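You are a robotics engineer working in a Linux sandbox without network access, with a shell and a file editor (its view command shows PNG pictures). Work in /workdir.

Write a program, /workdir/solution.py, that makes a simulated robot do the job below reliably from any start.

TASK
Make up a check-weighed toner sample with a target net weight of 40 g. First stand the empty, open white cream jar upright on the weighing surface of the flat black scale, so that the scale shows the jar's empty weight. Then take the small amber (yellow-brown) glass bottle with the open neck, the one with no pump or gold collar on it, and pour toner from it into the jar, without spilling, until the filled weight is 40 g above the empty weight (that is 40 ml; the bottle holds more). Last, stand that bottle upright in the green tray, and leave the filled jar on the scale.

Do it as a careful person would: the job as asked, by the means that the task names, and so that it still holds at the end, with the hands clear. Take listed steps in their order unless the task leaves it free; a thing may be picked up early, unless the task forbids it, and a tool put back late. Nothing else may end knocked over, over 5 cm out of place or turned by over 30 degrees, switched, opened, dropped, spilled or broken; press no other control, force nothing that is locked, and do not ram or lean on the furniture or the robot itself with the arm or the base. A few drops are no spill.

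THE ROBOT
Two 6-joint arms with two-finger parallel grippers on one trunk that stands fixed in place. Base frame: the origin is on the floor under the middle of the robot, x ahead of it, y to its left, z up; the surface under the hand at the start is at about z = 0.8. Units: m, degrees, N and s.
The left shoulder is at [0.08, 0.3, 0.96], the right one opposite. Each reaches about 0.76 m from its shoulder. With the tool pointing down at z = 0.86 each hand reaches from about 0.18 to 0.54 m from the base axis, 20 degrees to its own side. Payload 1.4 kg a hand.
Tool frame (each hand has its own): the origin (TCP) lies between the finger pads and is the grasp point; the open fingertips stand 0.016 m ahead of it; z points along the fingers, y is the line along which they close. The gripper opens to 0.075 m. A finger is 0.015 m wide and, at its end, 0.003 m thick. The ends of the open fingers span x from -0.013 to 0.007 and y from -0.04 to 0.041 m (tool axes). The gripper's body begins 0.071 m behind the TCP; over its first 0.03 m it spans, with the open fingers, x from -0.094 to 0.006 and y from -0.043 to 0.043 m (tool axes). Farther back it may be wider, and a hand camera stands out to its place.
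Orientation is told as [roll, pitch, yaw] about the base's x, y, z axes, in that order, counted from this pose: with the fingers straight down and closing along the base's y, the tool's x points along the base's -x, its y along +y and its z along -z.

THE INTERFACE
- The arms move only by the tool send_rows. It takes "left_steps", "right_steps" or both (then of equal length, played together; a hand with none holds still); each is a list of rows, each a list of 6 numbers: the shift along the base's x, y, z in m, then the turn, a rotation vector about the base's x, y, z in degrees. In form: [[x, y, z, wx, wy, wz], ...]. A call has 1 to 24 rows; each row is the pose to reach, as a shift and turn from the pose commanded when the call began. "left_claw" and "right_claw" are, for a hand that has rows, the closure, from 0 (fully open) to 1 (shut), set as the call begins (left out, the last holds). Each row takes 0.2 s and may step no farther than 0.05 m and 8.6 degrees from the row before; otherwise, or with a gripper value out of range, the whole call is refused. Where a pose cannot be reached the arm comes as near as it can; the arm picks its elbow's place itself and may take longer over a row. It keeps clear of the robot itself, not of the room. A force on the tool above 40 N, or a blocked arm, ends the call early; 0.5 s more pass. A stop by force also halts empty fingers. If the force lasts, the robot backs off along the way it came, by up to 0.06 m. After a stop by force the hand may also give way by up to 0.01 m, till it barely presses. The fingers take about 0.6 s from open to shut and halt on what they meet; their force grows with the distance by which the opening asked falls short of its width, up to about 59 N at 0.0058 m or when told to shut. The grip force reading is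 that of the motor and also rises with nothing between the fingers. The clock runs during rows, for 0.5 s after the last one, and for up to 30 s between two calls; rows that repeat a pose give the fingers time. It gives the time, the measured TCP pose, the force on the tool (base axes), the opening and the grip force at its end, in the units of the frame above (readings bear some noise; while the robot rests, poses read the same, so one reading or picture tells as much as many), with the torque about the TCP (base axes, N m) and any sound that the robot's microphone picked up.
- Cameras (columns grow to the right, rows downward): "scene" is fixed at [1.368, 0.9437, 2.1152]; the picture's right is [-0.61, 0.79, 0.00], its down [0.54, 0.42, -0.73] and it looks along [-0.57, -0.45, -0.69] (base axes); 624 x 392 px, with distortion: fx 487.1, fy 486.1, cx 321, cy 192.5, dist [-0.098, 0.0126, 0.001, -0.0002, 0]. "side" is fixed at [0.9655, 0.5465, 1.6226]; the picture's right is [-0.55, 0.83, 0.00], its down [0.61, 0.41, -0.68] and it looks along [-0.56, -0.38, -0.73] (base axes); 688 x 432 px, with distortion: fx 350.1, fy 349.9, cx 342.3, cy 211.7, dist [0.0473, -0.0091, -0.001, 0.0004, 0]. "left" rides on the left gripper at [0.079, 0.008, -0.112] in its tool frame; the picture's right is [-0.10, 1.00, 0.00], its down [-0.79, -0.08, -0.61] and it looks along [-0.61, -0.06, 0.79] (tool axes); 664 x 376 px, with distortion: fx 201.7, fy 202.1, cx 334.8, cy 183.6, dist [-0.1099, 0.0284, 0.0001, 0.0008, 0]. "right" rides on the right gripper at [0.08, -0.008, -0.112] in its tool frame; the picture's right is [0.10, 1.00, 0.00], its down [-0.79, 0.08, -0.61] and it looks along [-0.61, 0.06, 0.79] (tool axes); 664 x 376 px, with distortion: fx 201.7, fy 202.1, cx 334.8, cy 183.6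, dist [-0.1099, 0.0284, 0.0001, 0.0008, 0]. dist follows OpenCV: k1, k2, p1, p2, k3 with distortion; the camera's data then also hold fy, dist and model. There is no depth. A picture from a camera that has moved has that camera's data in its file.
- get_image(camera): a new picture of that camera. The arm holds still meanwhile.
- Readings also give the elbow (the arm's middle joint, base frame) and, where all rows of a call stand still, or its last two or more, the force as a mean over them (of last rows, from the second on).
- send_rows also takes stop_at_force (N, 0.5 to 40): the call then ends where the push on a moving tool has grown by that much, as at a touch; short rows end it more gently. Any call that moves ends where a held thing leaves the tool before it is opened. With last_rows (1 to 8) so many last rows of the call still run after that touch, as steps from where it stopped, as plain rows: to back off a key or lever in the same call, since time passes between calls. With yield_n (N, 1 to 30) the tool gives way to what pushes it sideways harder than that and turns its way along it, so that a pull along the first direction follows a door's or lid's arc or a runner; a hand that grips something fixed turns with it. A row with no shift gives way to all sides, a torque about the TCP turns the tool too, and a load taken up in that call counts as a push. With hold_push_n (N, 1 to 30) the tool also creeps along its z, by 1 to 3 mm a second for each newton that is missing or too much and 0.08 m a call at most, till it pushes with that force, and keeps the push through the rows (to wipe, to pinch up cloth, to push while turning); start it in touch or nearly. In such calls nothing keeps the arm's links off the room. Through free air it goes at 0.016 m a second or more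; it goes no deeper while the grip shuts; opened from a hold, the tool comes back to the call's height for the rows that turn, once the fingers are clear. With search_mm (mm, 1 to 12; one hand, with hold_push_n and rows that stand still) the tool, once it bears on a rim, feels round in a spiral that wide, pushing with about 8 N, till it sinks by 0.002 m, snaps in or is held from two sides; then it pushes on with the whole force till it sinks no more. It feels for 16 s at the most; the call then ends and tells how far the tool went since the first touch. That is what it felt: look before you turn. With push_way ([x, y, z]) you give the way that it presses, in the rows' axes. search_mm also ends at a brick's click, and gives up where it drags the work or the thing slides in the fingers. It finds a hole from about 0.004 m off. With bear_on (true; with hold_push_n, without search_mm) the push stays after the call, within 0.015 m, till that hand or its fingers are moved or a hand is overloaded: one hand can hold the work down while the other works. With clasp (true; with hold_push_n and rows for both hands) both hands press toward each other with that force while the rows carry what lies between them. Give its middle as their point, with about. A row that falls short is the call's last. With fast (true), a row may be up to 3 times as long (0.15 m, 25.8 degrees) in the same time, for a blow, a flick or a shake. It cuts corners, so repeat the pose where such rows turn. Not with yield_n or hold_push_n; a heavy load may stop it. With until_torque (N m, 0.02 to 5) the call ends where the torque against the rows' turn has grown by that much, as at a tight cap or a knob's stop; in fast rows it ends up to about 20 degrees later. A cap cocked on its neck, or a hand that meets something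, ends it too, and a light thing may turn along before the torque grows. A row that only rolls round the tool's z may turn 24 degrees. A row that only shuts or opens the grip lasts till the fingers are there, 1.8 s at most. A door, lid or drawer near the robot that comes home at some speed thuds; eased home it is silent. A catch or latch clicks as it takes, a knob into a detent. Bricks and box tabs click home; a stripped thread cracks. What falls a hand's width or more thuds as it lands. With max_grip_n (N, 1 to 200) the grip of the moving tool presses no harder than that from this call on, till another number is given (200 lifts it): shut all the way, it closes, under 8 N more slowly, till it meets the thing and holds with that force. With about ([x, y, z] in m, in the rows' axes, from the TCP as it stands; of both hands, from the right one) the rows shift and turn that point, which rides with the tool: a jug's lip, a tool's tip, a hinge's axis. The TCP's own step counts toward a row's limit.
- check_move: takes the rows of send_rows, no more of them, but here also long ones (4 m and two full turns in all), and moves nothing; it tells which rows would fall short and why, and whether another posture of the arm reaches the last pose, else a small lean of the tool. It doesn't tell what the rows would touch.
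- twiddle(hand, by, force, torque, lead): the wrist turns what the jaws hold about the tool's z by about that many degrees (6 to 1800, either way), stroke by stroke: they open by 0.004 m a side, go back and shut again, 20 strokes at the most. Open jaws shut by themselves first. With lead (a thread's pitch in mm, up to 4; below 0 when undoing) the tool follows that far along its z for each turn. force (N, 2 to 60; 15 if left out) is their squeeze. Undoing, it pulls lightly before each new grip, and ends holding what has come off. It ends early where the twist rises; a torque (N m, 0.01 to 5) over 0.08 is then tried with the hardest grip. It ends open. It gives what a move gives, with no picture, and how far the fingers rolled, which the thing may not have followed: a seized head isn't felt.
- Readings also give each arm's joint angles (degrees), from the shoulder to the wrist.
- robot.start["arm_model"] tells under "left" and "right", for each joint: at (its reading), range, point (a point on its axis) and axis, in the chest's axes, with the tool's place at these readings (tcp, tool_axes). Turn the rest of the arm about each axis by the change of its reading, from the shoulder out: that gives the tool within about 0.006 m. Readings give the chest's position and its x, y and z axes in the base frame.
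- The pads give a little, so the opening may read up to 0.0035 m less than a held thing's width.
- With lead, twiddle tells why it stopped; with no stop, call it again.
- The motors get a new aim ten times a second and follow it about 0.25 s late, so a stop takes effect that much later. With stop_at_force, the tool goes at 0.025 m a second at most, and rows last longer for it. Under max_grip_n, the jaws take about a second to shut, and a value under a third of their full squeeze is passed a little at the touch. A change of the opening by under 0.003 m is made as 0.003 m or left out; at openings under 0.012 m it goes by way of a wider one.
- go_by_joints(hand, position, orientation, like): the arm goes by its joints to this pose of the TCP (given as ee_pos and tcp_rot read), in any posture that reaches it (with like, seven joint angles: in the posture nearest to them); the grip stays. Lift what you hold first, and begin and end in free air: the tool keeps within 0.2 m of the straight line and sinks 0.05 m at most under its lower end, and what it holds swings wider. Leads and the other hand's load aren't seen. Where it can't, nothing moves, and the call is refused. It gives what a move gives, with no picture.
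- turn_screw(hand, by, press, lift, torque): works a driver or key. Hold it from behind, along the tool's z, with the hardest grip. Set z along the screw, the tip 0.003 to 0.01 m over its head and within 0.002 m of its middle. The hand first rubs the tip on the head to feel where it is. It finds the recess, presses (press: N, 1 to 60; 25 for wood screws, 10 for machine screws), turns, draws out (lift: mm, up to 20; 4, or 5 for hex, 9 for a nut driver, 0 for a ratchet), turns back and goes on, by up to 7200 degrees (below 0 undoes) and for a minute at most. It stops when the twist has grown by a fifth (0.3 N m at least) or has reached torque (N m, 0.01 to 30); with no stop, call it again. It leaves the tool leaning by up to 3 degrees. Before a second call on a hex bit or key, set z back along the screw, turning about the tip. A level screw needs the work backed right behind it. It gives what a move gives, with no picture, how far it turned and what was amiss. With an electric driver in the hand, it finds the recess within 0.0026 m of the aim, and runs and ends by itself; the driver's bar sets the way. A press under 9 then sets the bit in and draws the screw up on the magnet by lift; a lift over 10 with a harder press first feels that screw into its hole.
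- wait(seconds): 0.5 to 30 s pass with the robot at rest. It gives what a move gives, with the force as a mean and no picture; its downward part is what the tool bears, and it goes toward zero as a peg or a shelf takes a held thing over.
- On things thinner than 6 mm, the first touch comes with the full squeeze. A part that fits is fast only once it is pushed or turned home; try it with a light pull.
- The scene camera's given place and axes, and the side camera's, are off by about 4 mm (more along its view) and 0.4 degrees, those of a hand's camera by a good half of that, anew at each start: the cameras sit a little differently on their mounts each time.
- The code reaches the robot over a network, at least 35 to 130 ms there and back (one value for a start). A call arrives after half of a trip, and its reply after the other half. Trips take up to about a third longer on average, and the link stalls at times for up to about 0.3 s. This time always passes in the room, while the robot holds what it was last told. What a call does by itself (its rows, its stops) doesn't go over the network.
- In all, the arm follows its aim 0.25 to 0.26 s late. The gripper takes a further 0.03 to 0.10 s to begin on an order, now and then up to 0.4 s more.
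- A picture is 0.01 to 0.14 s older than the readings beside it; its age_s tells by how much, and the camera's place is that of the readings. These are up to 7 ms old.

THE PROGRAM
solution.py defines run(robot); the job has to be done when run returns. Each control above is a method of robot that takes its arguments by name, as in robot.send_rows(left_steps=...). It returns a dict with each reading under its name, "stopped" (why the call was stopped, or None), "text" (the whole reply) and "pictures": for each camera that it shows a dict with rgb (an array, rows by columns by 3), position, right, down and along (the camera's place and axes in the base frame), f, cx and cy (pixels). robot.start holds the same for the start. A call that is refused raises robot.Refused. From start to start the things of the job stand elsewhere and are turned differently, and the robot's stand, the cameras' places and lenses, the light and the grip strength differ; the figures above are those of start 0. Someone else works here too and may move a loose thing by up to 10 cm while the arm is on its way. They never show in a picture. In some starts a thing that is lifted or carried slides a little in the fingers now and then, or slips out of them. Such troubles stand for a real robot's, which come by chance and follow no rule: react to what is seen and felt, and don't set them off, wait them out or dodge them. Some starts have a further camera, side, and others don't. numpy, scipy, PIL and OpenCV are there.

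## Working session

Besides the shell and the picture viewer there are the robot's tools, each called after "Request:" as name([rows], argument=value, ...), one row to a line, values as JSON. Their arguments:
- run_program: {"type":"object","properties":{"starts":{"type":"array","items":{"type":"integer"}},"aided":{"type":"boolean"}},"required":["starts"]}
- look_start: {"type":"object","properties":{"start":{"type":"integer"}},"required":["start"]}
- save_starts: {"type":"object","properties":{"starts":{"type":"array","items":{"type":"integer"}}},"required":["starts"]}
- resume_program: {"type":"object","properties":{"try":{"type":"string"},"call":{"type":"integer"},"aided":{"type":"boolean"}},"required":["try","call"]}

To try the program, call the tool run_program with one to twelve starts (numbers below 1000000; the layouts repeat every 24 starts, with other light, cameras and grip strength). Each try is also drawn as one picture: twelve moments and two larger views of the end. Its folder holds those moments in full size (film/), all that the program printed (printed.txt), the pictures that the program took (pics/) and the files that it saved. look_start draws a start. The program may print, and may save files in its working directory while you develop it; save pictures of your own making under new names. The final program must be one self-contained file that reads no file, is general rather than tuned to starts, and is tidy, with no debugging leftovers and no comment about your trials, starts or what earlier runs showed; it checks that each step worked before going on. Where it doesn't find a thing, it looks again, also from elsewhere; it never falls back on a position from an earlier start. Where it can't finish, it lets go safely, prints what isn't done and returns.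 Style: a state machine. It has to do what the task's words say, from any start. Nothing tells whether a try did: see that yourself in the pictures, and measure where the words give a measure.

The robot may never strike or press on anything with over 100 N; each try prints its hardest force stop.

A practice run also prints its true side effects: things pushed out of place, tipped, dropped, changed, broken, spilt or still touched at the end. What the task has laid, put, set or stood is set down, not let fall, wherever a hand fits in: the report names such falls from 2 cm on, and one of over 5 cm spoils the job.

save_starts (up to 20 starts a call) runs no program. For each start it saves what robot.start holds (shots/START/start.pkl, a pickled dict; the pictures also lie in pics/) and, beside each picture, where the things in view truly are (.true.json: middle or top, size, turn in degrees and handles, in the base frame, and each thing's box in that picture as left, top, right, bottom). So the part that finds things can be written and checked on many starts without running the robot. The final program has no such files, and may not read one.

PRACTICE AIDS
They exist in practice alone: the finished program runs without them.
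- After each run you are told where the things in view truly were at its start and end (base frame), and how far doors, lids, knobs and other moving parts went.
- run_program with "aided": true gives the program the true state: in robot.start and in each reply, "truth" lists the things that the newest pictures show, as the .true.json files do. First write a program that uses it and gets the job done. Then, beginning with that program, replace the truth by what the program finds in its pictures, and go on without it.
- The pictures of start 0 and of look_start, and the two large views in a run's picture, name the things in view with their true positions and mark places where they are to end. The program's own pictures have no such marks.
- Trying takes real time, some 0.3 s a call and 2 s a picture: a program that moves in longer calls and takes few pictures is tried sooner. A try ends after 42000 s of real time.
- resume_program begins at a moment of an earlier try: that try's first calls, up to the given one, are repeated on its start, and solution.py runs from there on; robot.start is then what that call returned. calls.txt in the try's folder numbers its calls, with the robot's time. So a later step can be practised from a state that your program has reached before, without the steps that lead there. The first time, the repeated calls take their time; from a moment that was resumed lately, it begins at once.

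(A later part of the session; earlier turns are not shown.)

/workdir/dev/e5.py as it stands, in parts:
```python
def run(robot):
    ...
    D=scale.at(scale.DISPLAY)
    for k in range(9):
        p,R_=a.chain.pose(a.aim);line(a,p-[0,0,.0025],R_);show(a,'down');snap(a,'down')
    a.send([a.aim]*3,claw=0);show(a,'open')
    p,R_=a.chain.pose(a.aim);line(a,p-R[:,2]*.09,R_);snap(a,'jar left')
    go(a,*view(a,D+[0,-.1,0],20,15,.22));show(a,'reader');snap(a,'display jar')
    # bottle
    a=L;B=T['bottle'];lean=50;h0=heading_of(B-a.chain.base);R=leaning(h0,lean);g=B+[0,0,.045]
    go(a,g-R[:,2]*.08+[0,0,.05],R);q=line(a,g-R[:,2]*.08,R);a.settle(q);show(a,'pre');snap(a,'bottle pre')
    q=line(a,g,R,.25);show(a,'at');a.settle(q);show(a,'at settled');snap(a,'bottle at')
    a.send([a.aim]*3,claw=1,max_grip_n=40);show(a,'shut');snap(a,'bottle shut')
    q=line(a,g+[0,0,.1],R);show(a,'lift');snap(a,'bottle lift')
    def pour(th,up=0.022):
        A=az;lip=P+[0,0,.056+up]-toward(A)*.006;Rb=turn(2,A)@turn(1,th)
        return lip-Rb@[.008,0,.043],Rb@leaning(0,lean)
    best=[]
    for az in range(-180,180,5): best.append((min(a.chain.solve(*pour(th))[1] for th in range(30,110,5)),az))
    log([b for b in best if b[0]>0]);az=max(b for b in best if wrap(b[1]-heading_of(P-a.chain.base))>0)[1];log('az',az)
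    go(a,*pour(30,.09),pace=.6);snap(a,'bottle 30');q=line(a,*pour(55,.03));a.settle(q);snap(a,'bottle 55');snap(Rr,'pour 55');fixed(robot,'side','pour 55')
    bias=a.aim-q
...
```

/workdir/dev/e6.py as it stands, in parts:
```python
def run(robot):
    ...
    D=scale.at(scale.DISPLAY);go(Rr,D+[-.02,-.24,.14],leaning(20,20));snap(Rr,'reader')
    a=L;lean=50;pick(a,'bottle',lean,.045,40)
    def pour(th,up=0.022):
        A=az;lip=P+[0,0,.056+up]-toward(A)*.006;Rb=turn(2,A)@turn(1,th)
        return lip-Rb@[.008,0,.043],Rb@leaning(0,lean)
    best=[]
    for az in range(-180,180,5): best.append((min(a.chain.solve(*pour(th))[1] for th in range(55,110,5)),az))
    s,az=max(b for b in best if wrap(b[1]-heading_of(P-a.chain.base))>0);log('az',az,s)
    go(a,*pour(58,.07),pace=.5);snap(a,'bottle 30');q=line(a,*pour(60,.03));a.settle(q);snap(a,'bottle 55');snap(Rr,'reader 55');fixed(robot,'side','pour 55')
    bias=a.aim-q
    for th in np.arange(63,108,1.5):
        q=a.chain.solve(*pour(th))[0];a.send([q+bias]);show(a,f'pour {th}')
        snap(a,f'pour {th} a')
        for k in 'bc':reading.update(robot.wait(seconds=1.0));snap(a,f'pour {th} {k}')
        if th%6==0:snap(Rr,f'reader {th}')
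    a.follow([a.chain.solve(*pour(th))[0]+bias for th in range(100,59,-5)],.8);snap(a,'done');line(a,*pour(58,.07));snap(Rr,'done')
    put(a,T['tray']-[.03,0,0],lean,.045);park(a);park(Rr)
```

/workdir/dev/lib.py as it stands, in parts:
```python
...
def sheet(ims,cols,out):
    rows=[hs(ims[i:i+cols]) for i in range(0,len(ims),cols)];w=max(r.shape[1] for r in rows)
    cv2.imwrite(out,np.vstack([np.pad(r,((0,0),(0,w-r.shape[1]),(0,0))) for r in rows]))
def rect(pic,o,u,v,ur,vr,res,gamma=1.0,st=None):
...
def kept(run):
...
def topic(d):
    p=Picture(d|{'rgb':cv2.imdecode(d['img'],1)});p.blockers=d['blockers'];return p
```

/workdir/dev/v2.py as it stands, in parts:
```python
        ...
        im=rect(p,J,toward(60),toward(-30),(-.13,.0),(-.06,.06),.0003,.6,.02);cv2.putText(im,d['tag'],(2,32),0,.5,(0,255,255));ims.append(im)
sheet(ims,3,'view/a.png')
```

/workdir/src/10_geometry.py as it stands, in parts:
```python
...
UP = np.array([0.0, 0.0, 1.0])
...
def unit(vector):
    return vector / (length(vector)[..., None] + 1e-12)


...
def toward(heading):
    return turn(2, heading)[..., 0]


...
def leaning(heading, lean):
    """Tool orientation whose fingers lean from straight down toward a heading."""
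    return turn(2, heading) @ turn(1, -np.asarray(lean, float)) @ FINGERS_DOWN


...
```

```bash
cd /workdir; sed 's/ M=.*gap/ gap/; s/ stop=None//; s/ dq=.*F=/ F=/' runs/010_start11/log.txt | cut -c1-150; cat > dev/v3.py <<'E'
from lib import *
K=kept(sys.argv[1]);ims=[];J=np.array([.428,-.014,.818])
for d in K:
    if d['hand']=='right':
        p=topic(d);u=unit(np.cross(J-p.position,UP));v=unit(np.cross(J-p.position,u))
        im=rect(p,J+[0,0,.04],u,v,(-.14,.06),(-.09,.08),.0005,.7);cv2.putText(im,d['tag'],(2,12),0,.5,(0,255,255));ims.append(im)
sheet(ims,5,'view/a.png')
E
python3 dev/v3.py 010_start11
```

```text
    reader 68 [('cre', [0.43, -0.012, 0.846], 0), ('per', [0.404, -0.04, 0.894], 68)]
pour 70.0 t=135.1 left p=[ 0.4063 -0.0366  0.8924] lag=[ 1.4879 -0.9421  8.404 ] F=[-7.8, 4.5, -2.7] gap=0.0426 g=35.3
    reader 70.0 a [('cre', [0.43, -0.012, 0.846], 0), ('per', [0.406, -0.04, 0.897], 69)]
pour 72.0 t=138.7 left p=[ 0.4064 -0.0372  0.893 ] lag=[ 1.7632 -1.3032  8.3776] F=[-10.9, 6.2, -2.4] gap=0.0426 g=35.8
    reader 72.0 a [('cre', [0.43, -0.012, 0.846], 0), ('per', [0.406, -0.04, 0.897], 71)]
pour 74.0 t=142.1 left p=[ 0.406  -0.0369  0.8925] lag=[ 1.5983 -0.802   7.1494] F=[-11.0, 5.0, -3.4] gap=0.0426 g=36.9
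    reader 74.0 a [('cre', [0.43, -0.012, 0.846], 0), ('per', [0.406, -0.04, 0.897], 73)]
pour 76.0 t=145.7 left p=[ 0.4061 -0.0374  0.8932] lag=[ 1.7925 -1.0381  7.1214] F=[4.4, -3.8, -0.7] gap=0.0426 g=36.4
    reader 76.0 a [('cre', [0.43, -0.012, 0.846], 0), ('per', [0.406, -0.04, 0.897], 74)]
pour 78.0 t=149.2 left p=[ 0.4058 -0.0374  0.894 ] lag=[ 1.6454 -0.9111  7.2958] F=[-7.7, 3.7, -2.3] gap=0.0426 g=36.1
    reader 78.0 a [('cre', [0.43, -0.012, 0.846], 0), ('per', [0.406, -0.04, 0.898], 77)]
pour 80.0 t=152.6 left p=[ 0.4063 -0.0381  0.8944] lag=[ 2.256  -1.4205  6.9748] F=[3.5, -2.0, 0.1] gap=0.0426 g=36.1
    reader 80.0 a [('cre', [0.43, -0.012, 0.846], 0), ('per', [0.406, -0.041, 0.899], 79)]
pour 82.0 t=156.1 left p=[ 0.4055 -0.0376  0.8947] lag=[ 1.5236 -0.8655  6.5604] F=[-11.6, 4.6, -2.1] gap=0.0426 g=35.5
    reader 82.0 a [('cre', [0.43, -0.012, 0.846], 0), ('per', [0.406, -0.041, 0.899], 81)]
pour 84.0 t=159.5 left p=[ 0.4036 -0.0371  0.8918] lag=[-0.3529 -0.3453  2.9548] F=[0.1, -0.2, -1.1] gap=0.0426 g=35.5
    reader 84.0 a [('cre', [0.43, -0.012, 0.846], 0), ('per', [0.404, -0.04, 0.896], 83)]
pour 86.0 t=162.9 left p=[ 0.4036 -0.0372  0.8917] lag=[-0.5752 -0.5586  2.0602] F=[-2.6, 0.4, -1.7] gap=0.0426 g=35.0
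    reader 86.0 a [('cre', [0.43, -0.012, 0.846], 0), ('per', [0.404, -0.04, 0.896], 83)]
pour 88.0 t=166.5 left p=[ 0.4038 -0.0376  0.8942] lag=[-0.5459 -0.9038  3.9785] F=[7.8, -4.2, -0.5] gap=0.0426 g=35.3
    reader 88.0 a [('cre', [0.43, -0.012, 0.846], 0), ('per', [0.404, -0.04, 0.899], 84)]
pour 90.0 t=169.9 left p=[ 0.4032 -0.0372  0.8925] lag=[-1.2694 -0.4779  1.6115] F=[-0.1, -0.2, -0.4] gap=0.0426 g=35.3
    reader 90.0 a [('cre', [0.43, -0.012, 0.846], 0), ('per', [0.404, -0.04, 0.897], 86)]
SHORT None [('left hand out of reach, approached as far as the arm can', 'row 1 (row 1: joint 4 at its end (1 is at the shoulder); short by 0.004 m an
pour 92.0 t=173.3 left p=[ 0.4032 -0.0372  0.8926] lag=[0. 0. 0.] F=[0.5, -0.5, -0.7] gap=0.0424 g=35.6
    reader 92.0 a [('cre', [0.43, -0.012, 0.846], 0), ('per', [0.404, -0.04, 0.897], 86)]
SHORT None [('left hand out of reach, approached as far as the arm can', 'row 1 (row 1: joint 4 at its end (1 is at the shoulder); short by 0.004 m an
pour 94.0 t=176.7 left p=[ 0.4017 -0.0371  0.8959] lag=[0. 0. 0.] F=[6.2, -2.9, 0.0] gap=0.0424 g=34.7
    reader 94.0 a [('cre', [0.43, -0.012, 0.846], 0), ('per', [0.402, -0.04, 0.9], 88)]
SHORT None [('left hand out of reach, approached as far as the arm can', 'row 1 (row 1: joint 4 at its end (1 is at the shoulder); short by 0.004 m an
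pour 96.0 t=180.1 left p=[ 0.4016 -0.0367  0.8966] lag=[0. 0. 0.] F=[4.1, -2.9, 0.4] gap=0.0424 g=35.4
    reader 96.0 a [('cre', [0.43, -0.012, 0.846], 0), ('per', [0.402, -0.039, 0.901], 88)]
    reader end [('cre', [0.43, -0.012, 0.846], 0), ('per', [0.402, -0.039, 0.901], 88)]
    pour end [('cre', [0.43, -0.012, 0.846], 0), ('per', [0.402, -0.039, 0.901], 88)]
SHORT None [('left hand out of reach, approached as far as the arm can', 'row 1 (row 1: joint 4 at its end (1 is at the shoulder); short by 0.008 m an
UNREACH [ 0.4076 -0.0344  0.9257] [ 1.5428  1.8496  1.8687  1.6276  1.1438  0.4248 -0.5325 -1.7464]
    done [('cre', [0.43, -0.012, 0.846], 0), ('per', [0.407, -0.035, 0.92], 59)]
```

View /workdir/view/a.png

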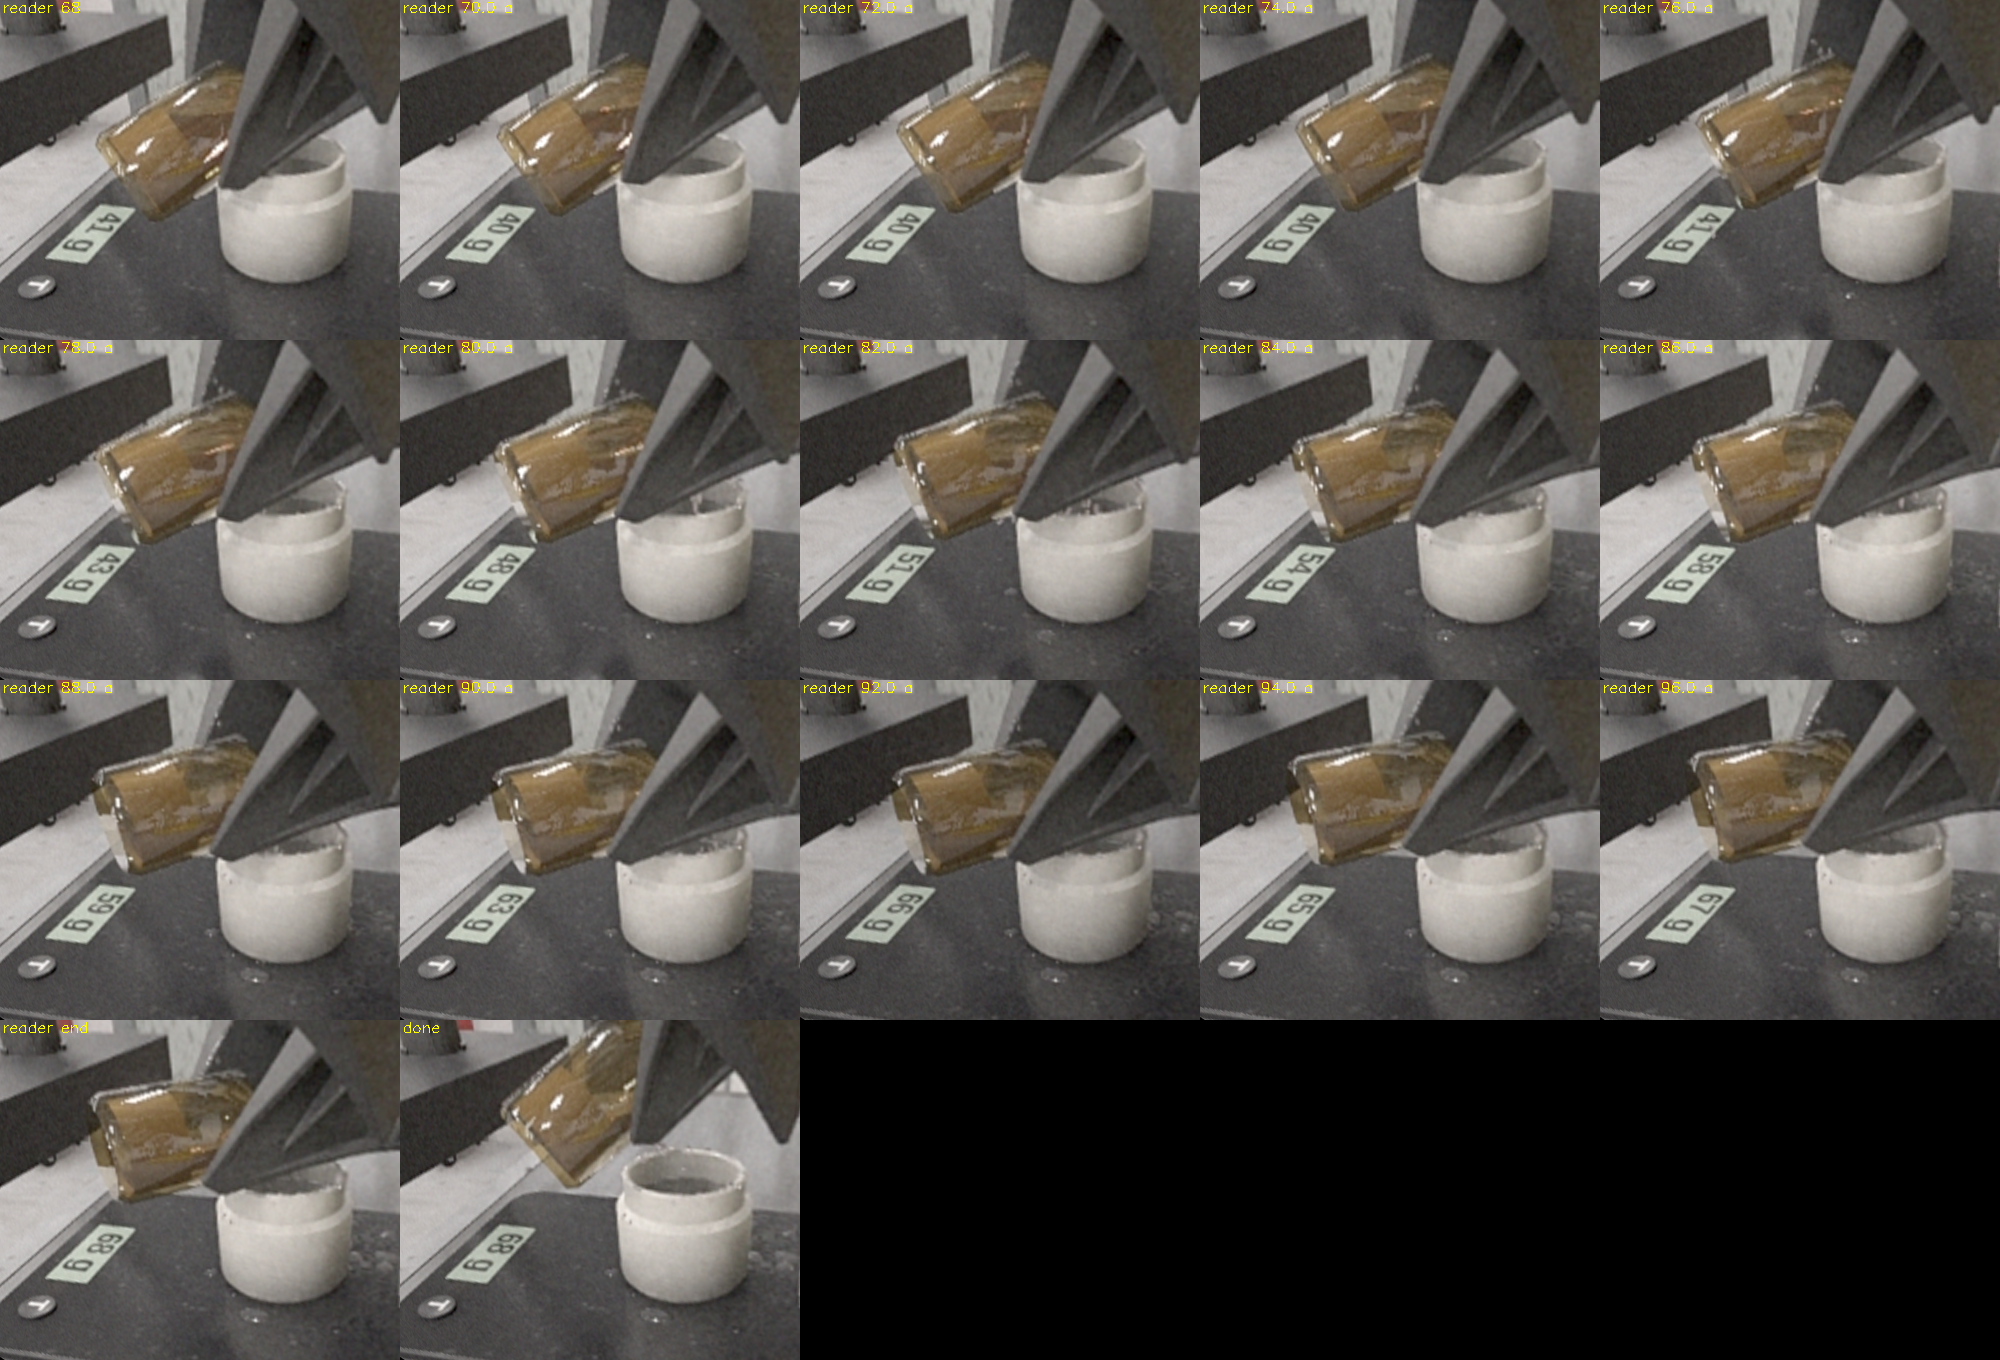

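```bash
cd /workdir; ls -l --time-style=full-iso solution.py runs/0{06,08,09,10}*/{solution.py,log.txt,kept0.pkl,film.png} | awk '{print $7,$9}' | cut -c1-8,19-; ls -l --time-style=full-iso runs/010_start11/pics/*.png | awk '{print $7,$9}' | cut -c1-8,19- | awk 'NR%3==0'; ls -l --time-style=full-iso runs/009_start11/pics/*.png | awk '{print $7,$9}' | cut -c1-8,19- | awk 'NR%12==0'; ls -l --time-style=full-iso dev/e*.py | awk '{print $7,$9}'
```

```text
00:00:00 runs/006_start13/film.png
21:25:36 runs/006_start13/kept0.pkl
21:27:37 runs/006_start13/log.txt
21:20:45 runs/006_start13/solution.py
00:00:00 runs/008_start14/film.png
21:40:25 runs/008_start14/kept0.pkl
21:53:21 runs/008_start14/log.txt
21:33:36 runs/008_start14/solution.py
00:00:00 runs/009_start11/film.png
22:10:19 runs/009_start11/kept0.pkl
22:24:29 runs/009_start11/log.txt
21:55:14 runs/009_start11/solution.py
00:00:00 runs/009_start2/film.png
21:59:32 runs/009_start2/kept0.pkl
22:02:10 runs/009_start2/log.txt
21:55:14 runs/009_start2/solution.py
00:00:00 runs/010_start11/film.png
23:08:52 runs/010_start11/kept0.pkl
23:08:52 runs/010_start11/log.txt
22:27:56 runs/010_start11/solution.py
22:27:25 solution.py
00:00:00 runs/010_start11/pics/130_right.png
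00:00:00 runs/010_start11/pics/143_right.png
00:00:00 runs/010_start11/pics/153_right.png
00:00:00 runs/010_start11/pics/163_right.png
00:00:00 runs/010_start11/pics/173_right.png
00:00:00 runs/010_start11/pics/183_right.png
00:00:00 runs/010_start11/pics/190_right.png
00:00:00 runs/009_start11/pics/022_left.png
00:00:00 runs/009_start11/pics/056_right.png
00:00:00 runs/009_start11/pics/090_right.png
00:00:00 runs/009_start11/pics/127_side.png
00:00:00 runs/009_start11/pics/152_left.png
00:00:00 runs/009_start11/pics/177_left.png
00:00:00 runs/009_start11/pics/202_right.png
00:00:00 runs/009_start11/pics/227_left.png
00:00:00 runs/009_start11/pics/252_left.png
00:00:00 runs/009_start11/pics/276_left.png
00:00:00 runs/009_start11/pics/300_left.png
00:00:00 runs/009_start11/pics/324_left.png
00:00:00 runs/009_start11/pics/353_left.png
16:34:22.031616383 dev/e1.py
16:38:12.903606015 dev/e2.py
21:19:52.114174270 dev/e3.py
21:29:39.396194882 dev/e4.py
21:33:14.969814666 dev/e5.py
21:54:26.420249232 dev/e6.py
22:27:25.600321569 dev/e7.py
21:29:39.393206165 dev/ehelp.py
22:27:25.619555842 dev/err11.py
```

```bash
cd /workdir
cat > dev/v2.py <<'E'
from lib import *
K=kept('010_start11');ims=[];J=np.array([.43,-.012,.818])
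for d in K:
    if d['tag'] in('reader 68','reader 80.0 a','reader 86.0 a','done','pour end'):
        p=topic(d)
        im=rect(p,J,toward(45),toward(-45),(-.11,.11),(-.11,.11),.0004,1);im=np.clip((im.astype(float)-30)*2.2,0,255).astype(np.uint8);cv2.putText(im,d['tag'],(2,32),0,.5,(0,255,255));ims.append(im)
for d in K:
    if d['tag'] in('reader 80.0 a','reader 82.0 a','reader 86.0 a','pour end'):
        p=topic(d);u=unit(np.cross(J-p.position,UP));v=unit(np.cross(J-p.position,u))
        im=rect(p,J+[0,0,.07],u,v,(-.065,.045),(-.055,.055),.0002,.7);cv2.putText(im,d['tag'],(2,12),0,.5,(0,255,255));ims.append(im)
sheet(ims,3,'view/a.png')
E
python3 dev/v2.py
```

```text
(no output)
```

View /workdir/view/a.png

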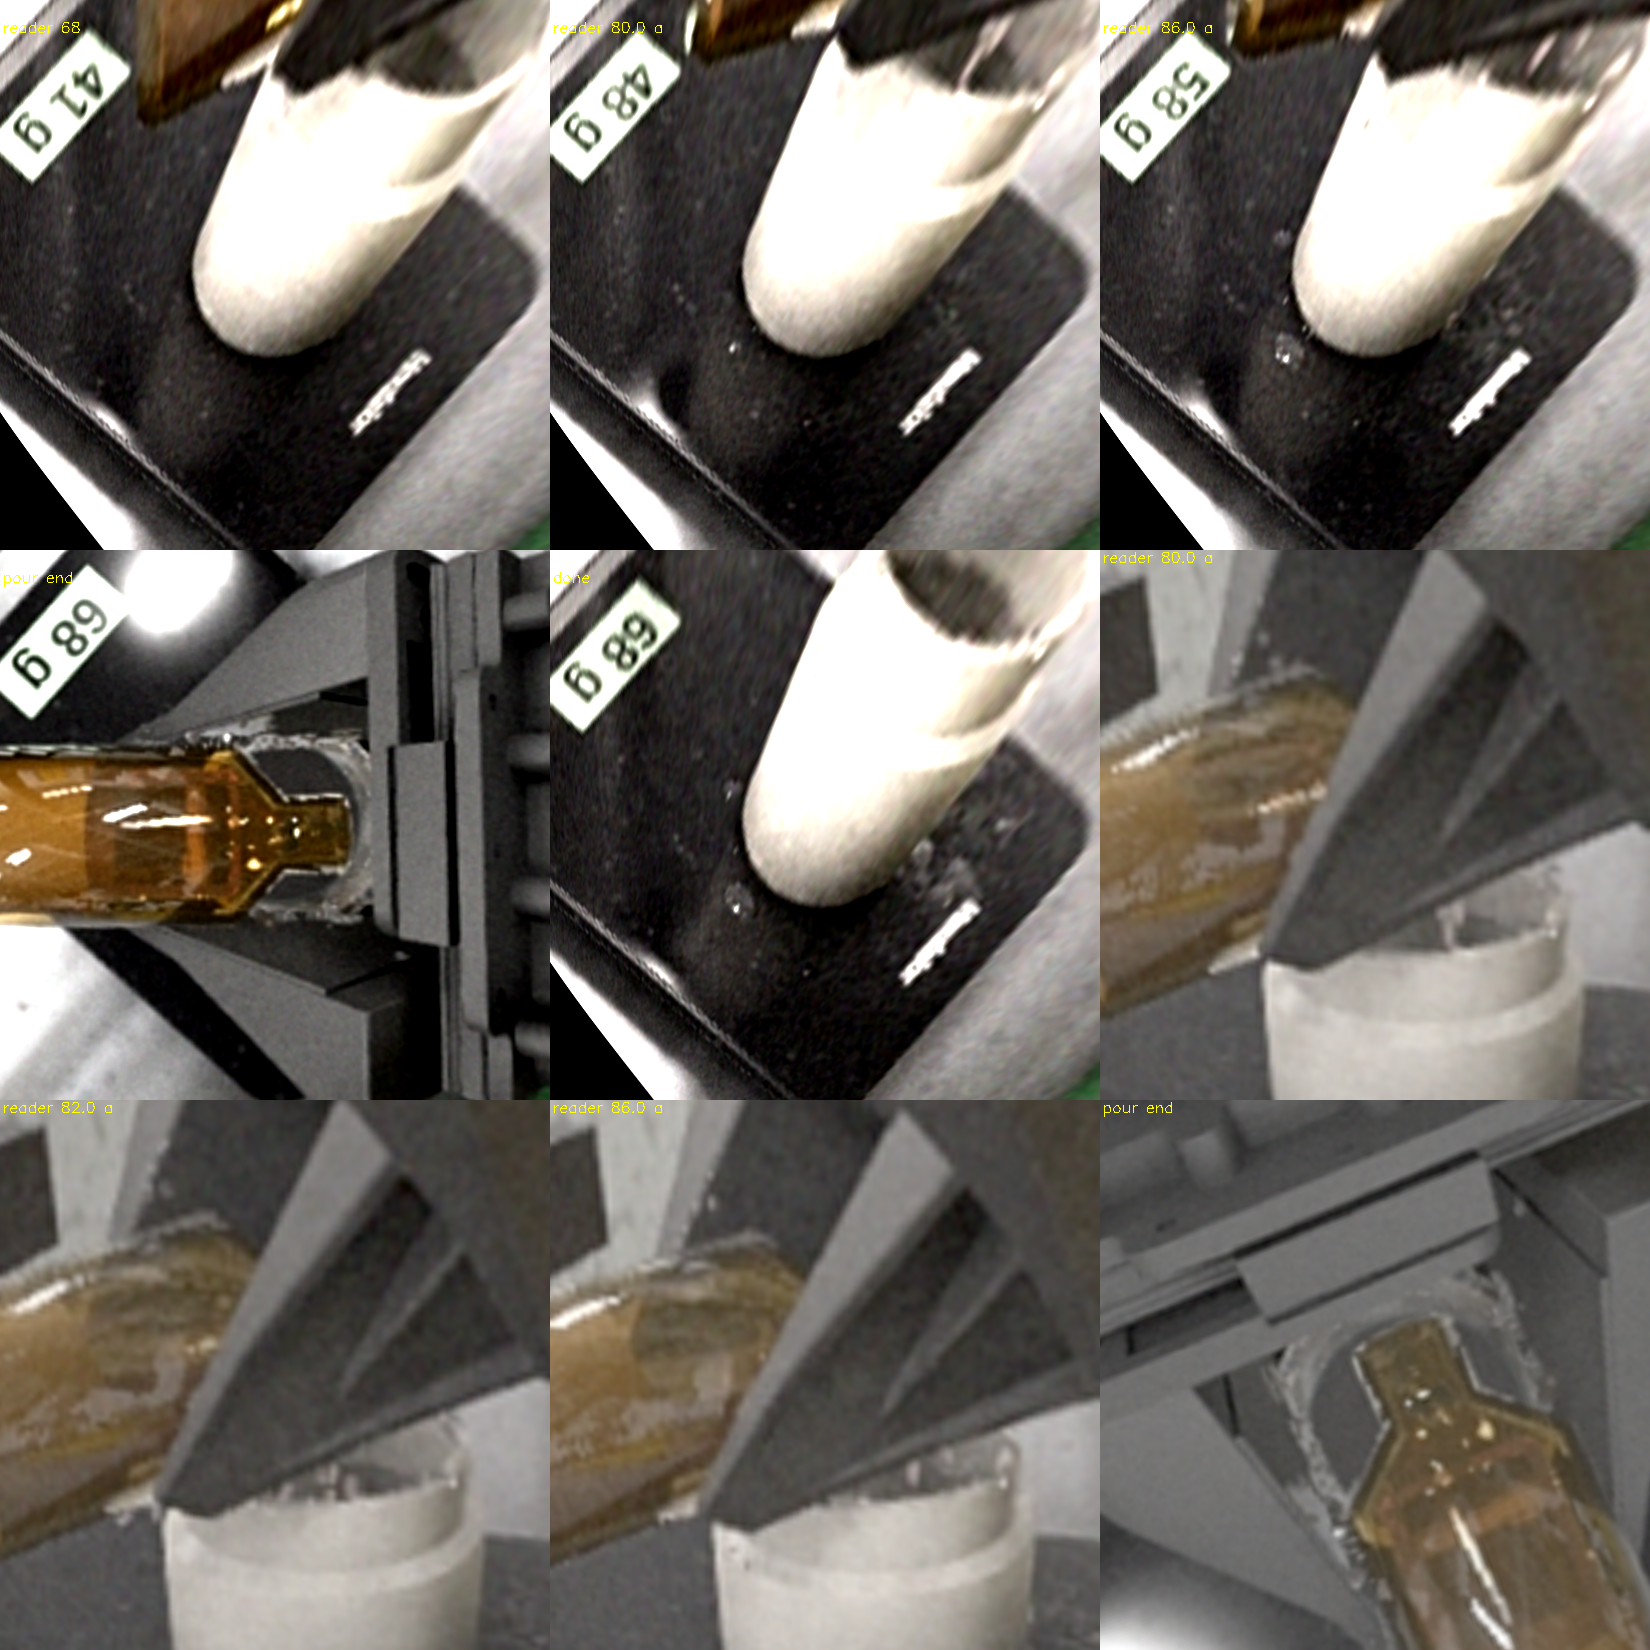

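```bash
cd /workdir && sed -n 43,50p runs/009_start2/log.txt | cut -c1-250; cat > dev/v2.py <<'E'
from lib import *
ims=[]
for r in('008_start14','009_start11','009_start2'):
  for d in kept(r):
    if d['tag'] in('bottle near','bottle pre','bottle at','bottle shut','bottle lift','bottle 55'):
        p=topic(d);P,R=d['pose'];B=R@leaning(0,50).T
        im=rect(p,P,-B[:,1],-B[:,2],(-.05,.05),(-.06,.08),.00027,.8);cv2.putText(im,d['tag'],(2,12),0,.5,(0,255,255));ims.append(im)
sheet(ims,5,'view/a.png')
E
python3 dev/v2.py
```

```text
    bottle near [('cre', [0.485, 0.035, 0.846], 0), ('per', [0.494, 0.3, 0.844], 0)]
    bottle at [('cre', [0.485, 0.035, 0.846], 0), ('per', [0.494, 0.3, 0.844], 0)]
shut t=100.6 left p=[0.495  0.2992 0.8456] lag=[ 2.836  -0.7035  5.3996] dq=[ 0.2  -0.55  0.11 -0.74  0.28 -0.05] F=[-1.8, -0.4, 1.7] M=[0.04, -0.04, 0.07] gap=0.0424 g=36.4 stop=None
    bottle shut [('cre', [0.485, 0.035, 0.846], 0), ('per', [0.493, 0.297, 0.844], 0)]
SHORT stopped in row 8 (left hand): the held thing left the tool; the commanded pose is now the measured one []
lift t=103.3 left p=[0.4931 0.2988 0.9229] lag=[0. 0. 0.] dq=[0. 0. 0. 0. 0. 0.] F=[-0.4, -0.1, -0.7] M=[0.02, -0.02, -0.03] gap=0.0 g=27.6 stop=stopped in row 8 (left hand): the held thing left the tool; the commanded pose is now the measured one
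    bottle lift [('cre', [0.485, 0.035, 0.846], 0), ('per', [0.49, 0.3, 0.844], 0)]
az 75 8.69392073442321
```

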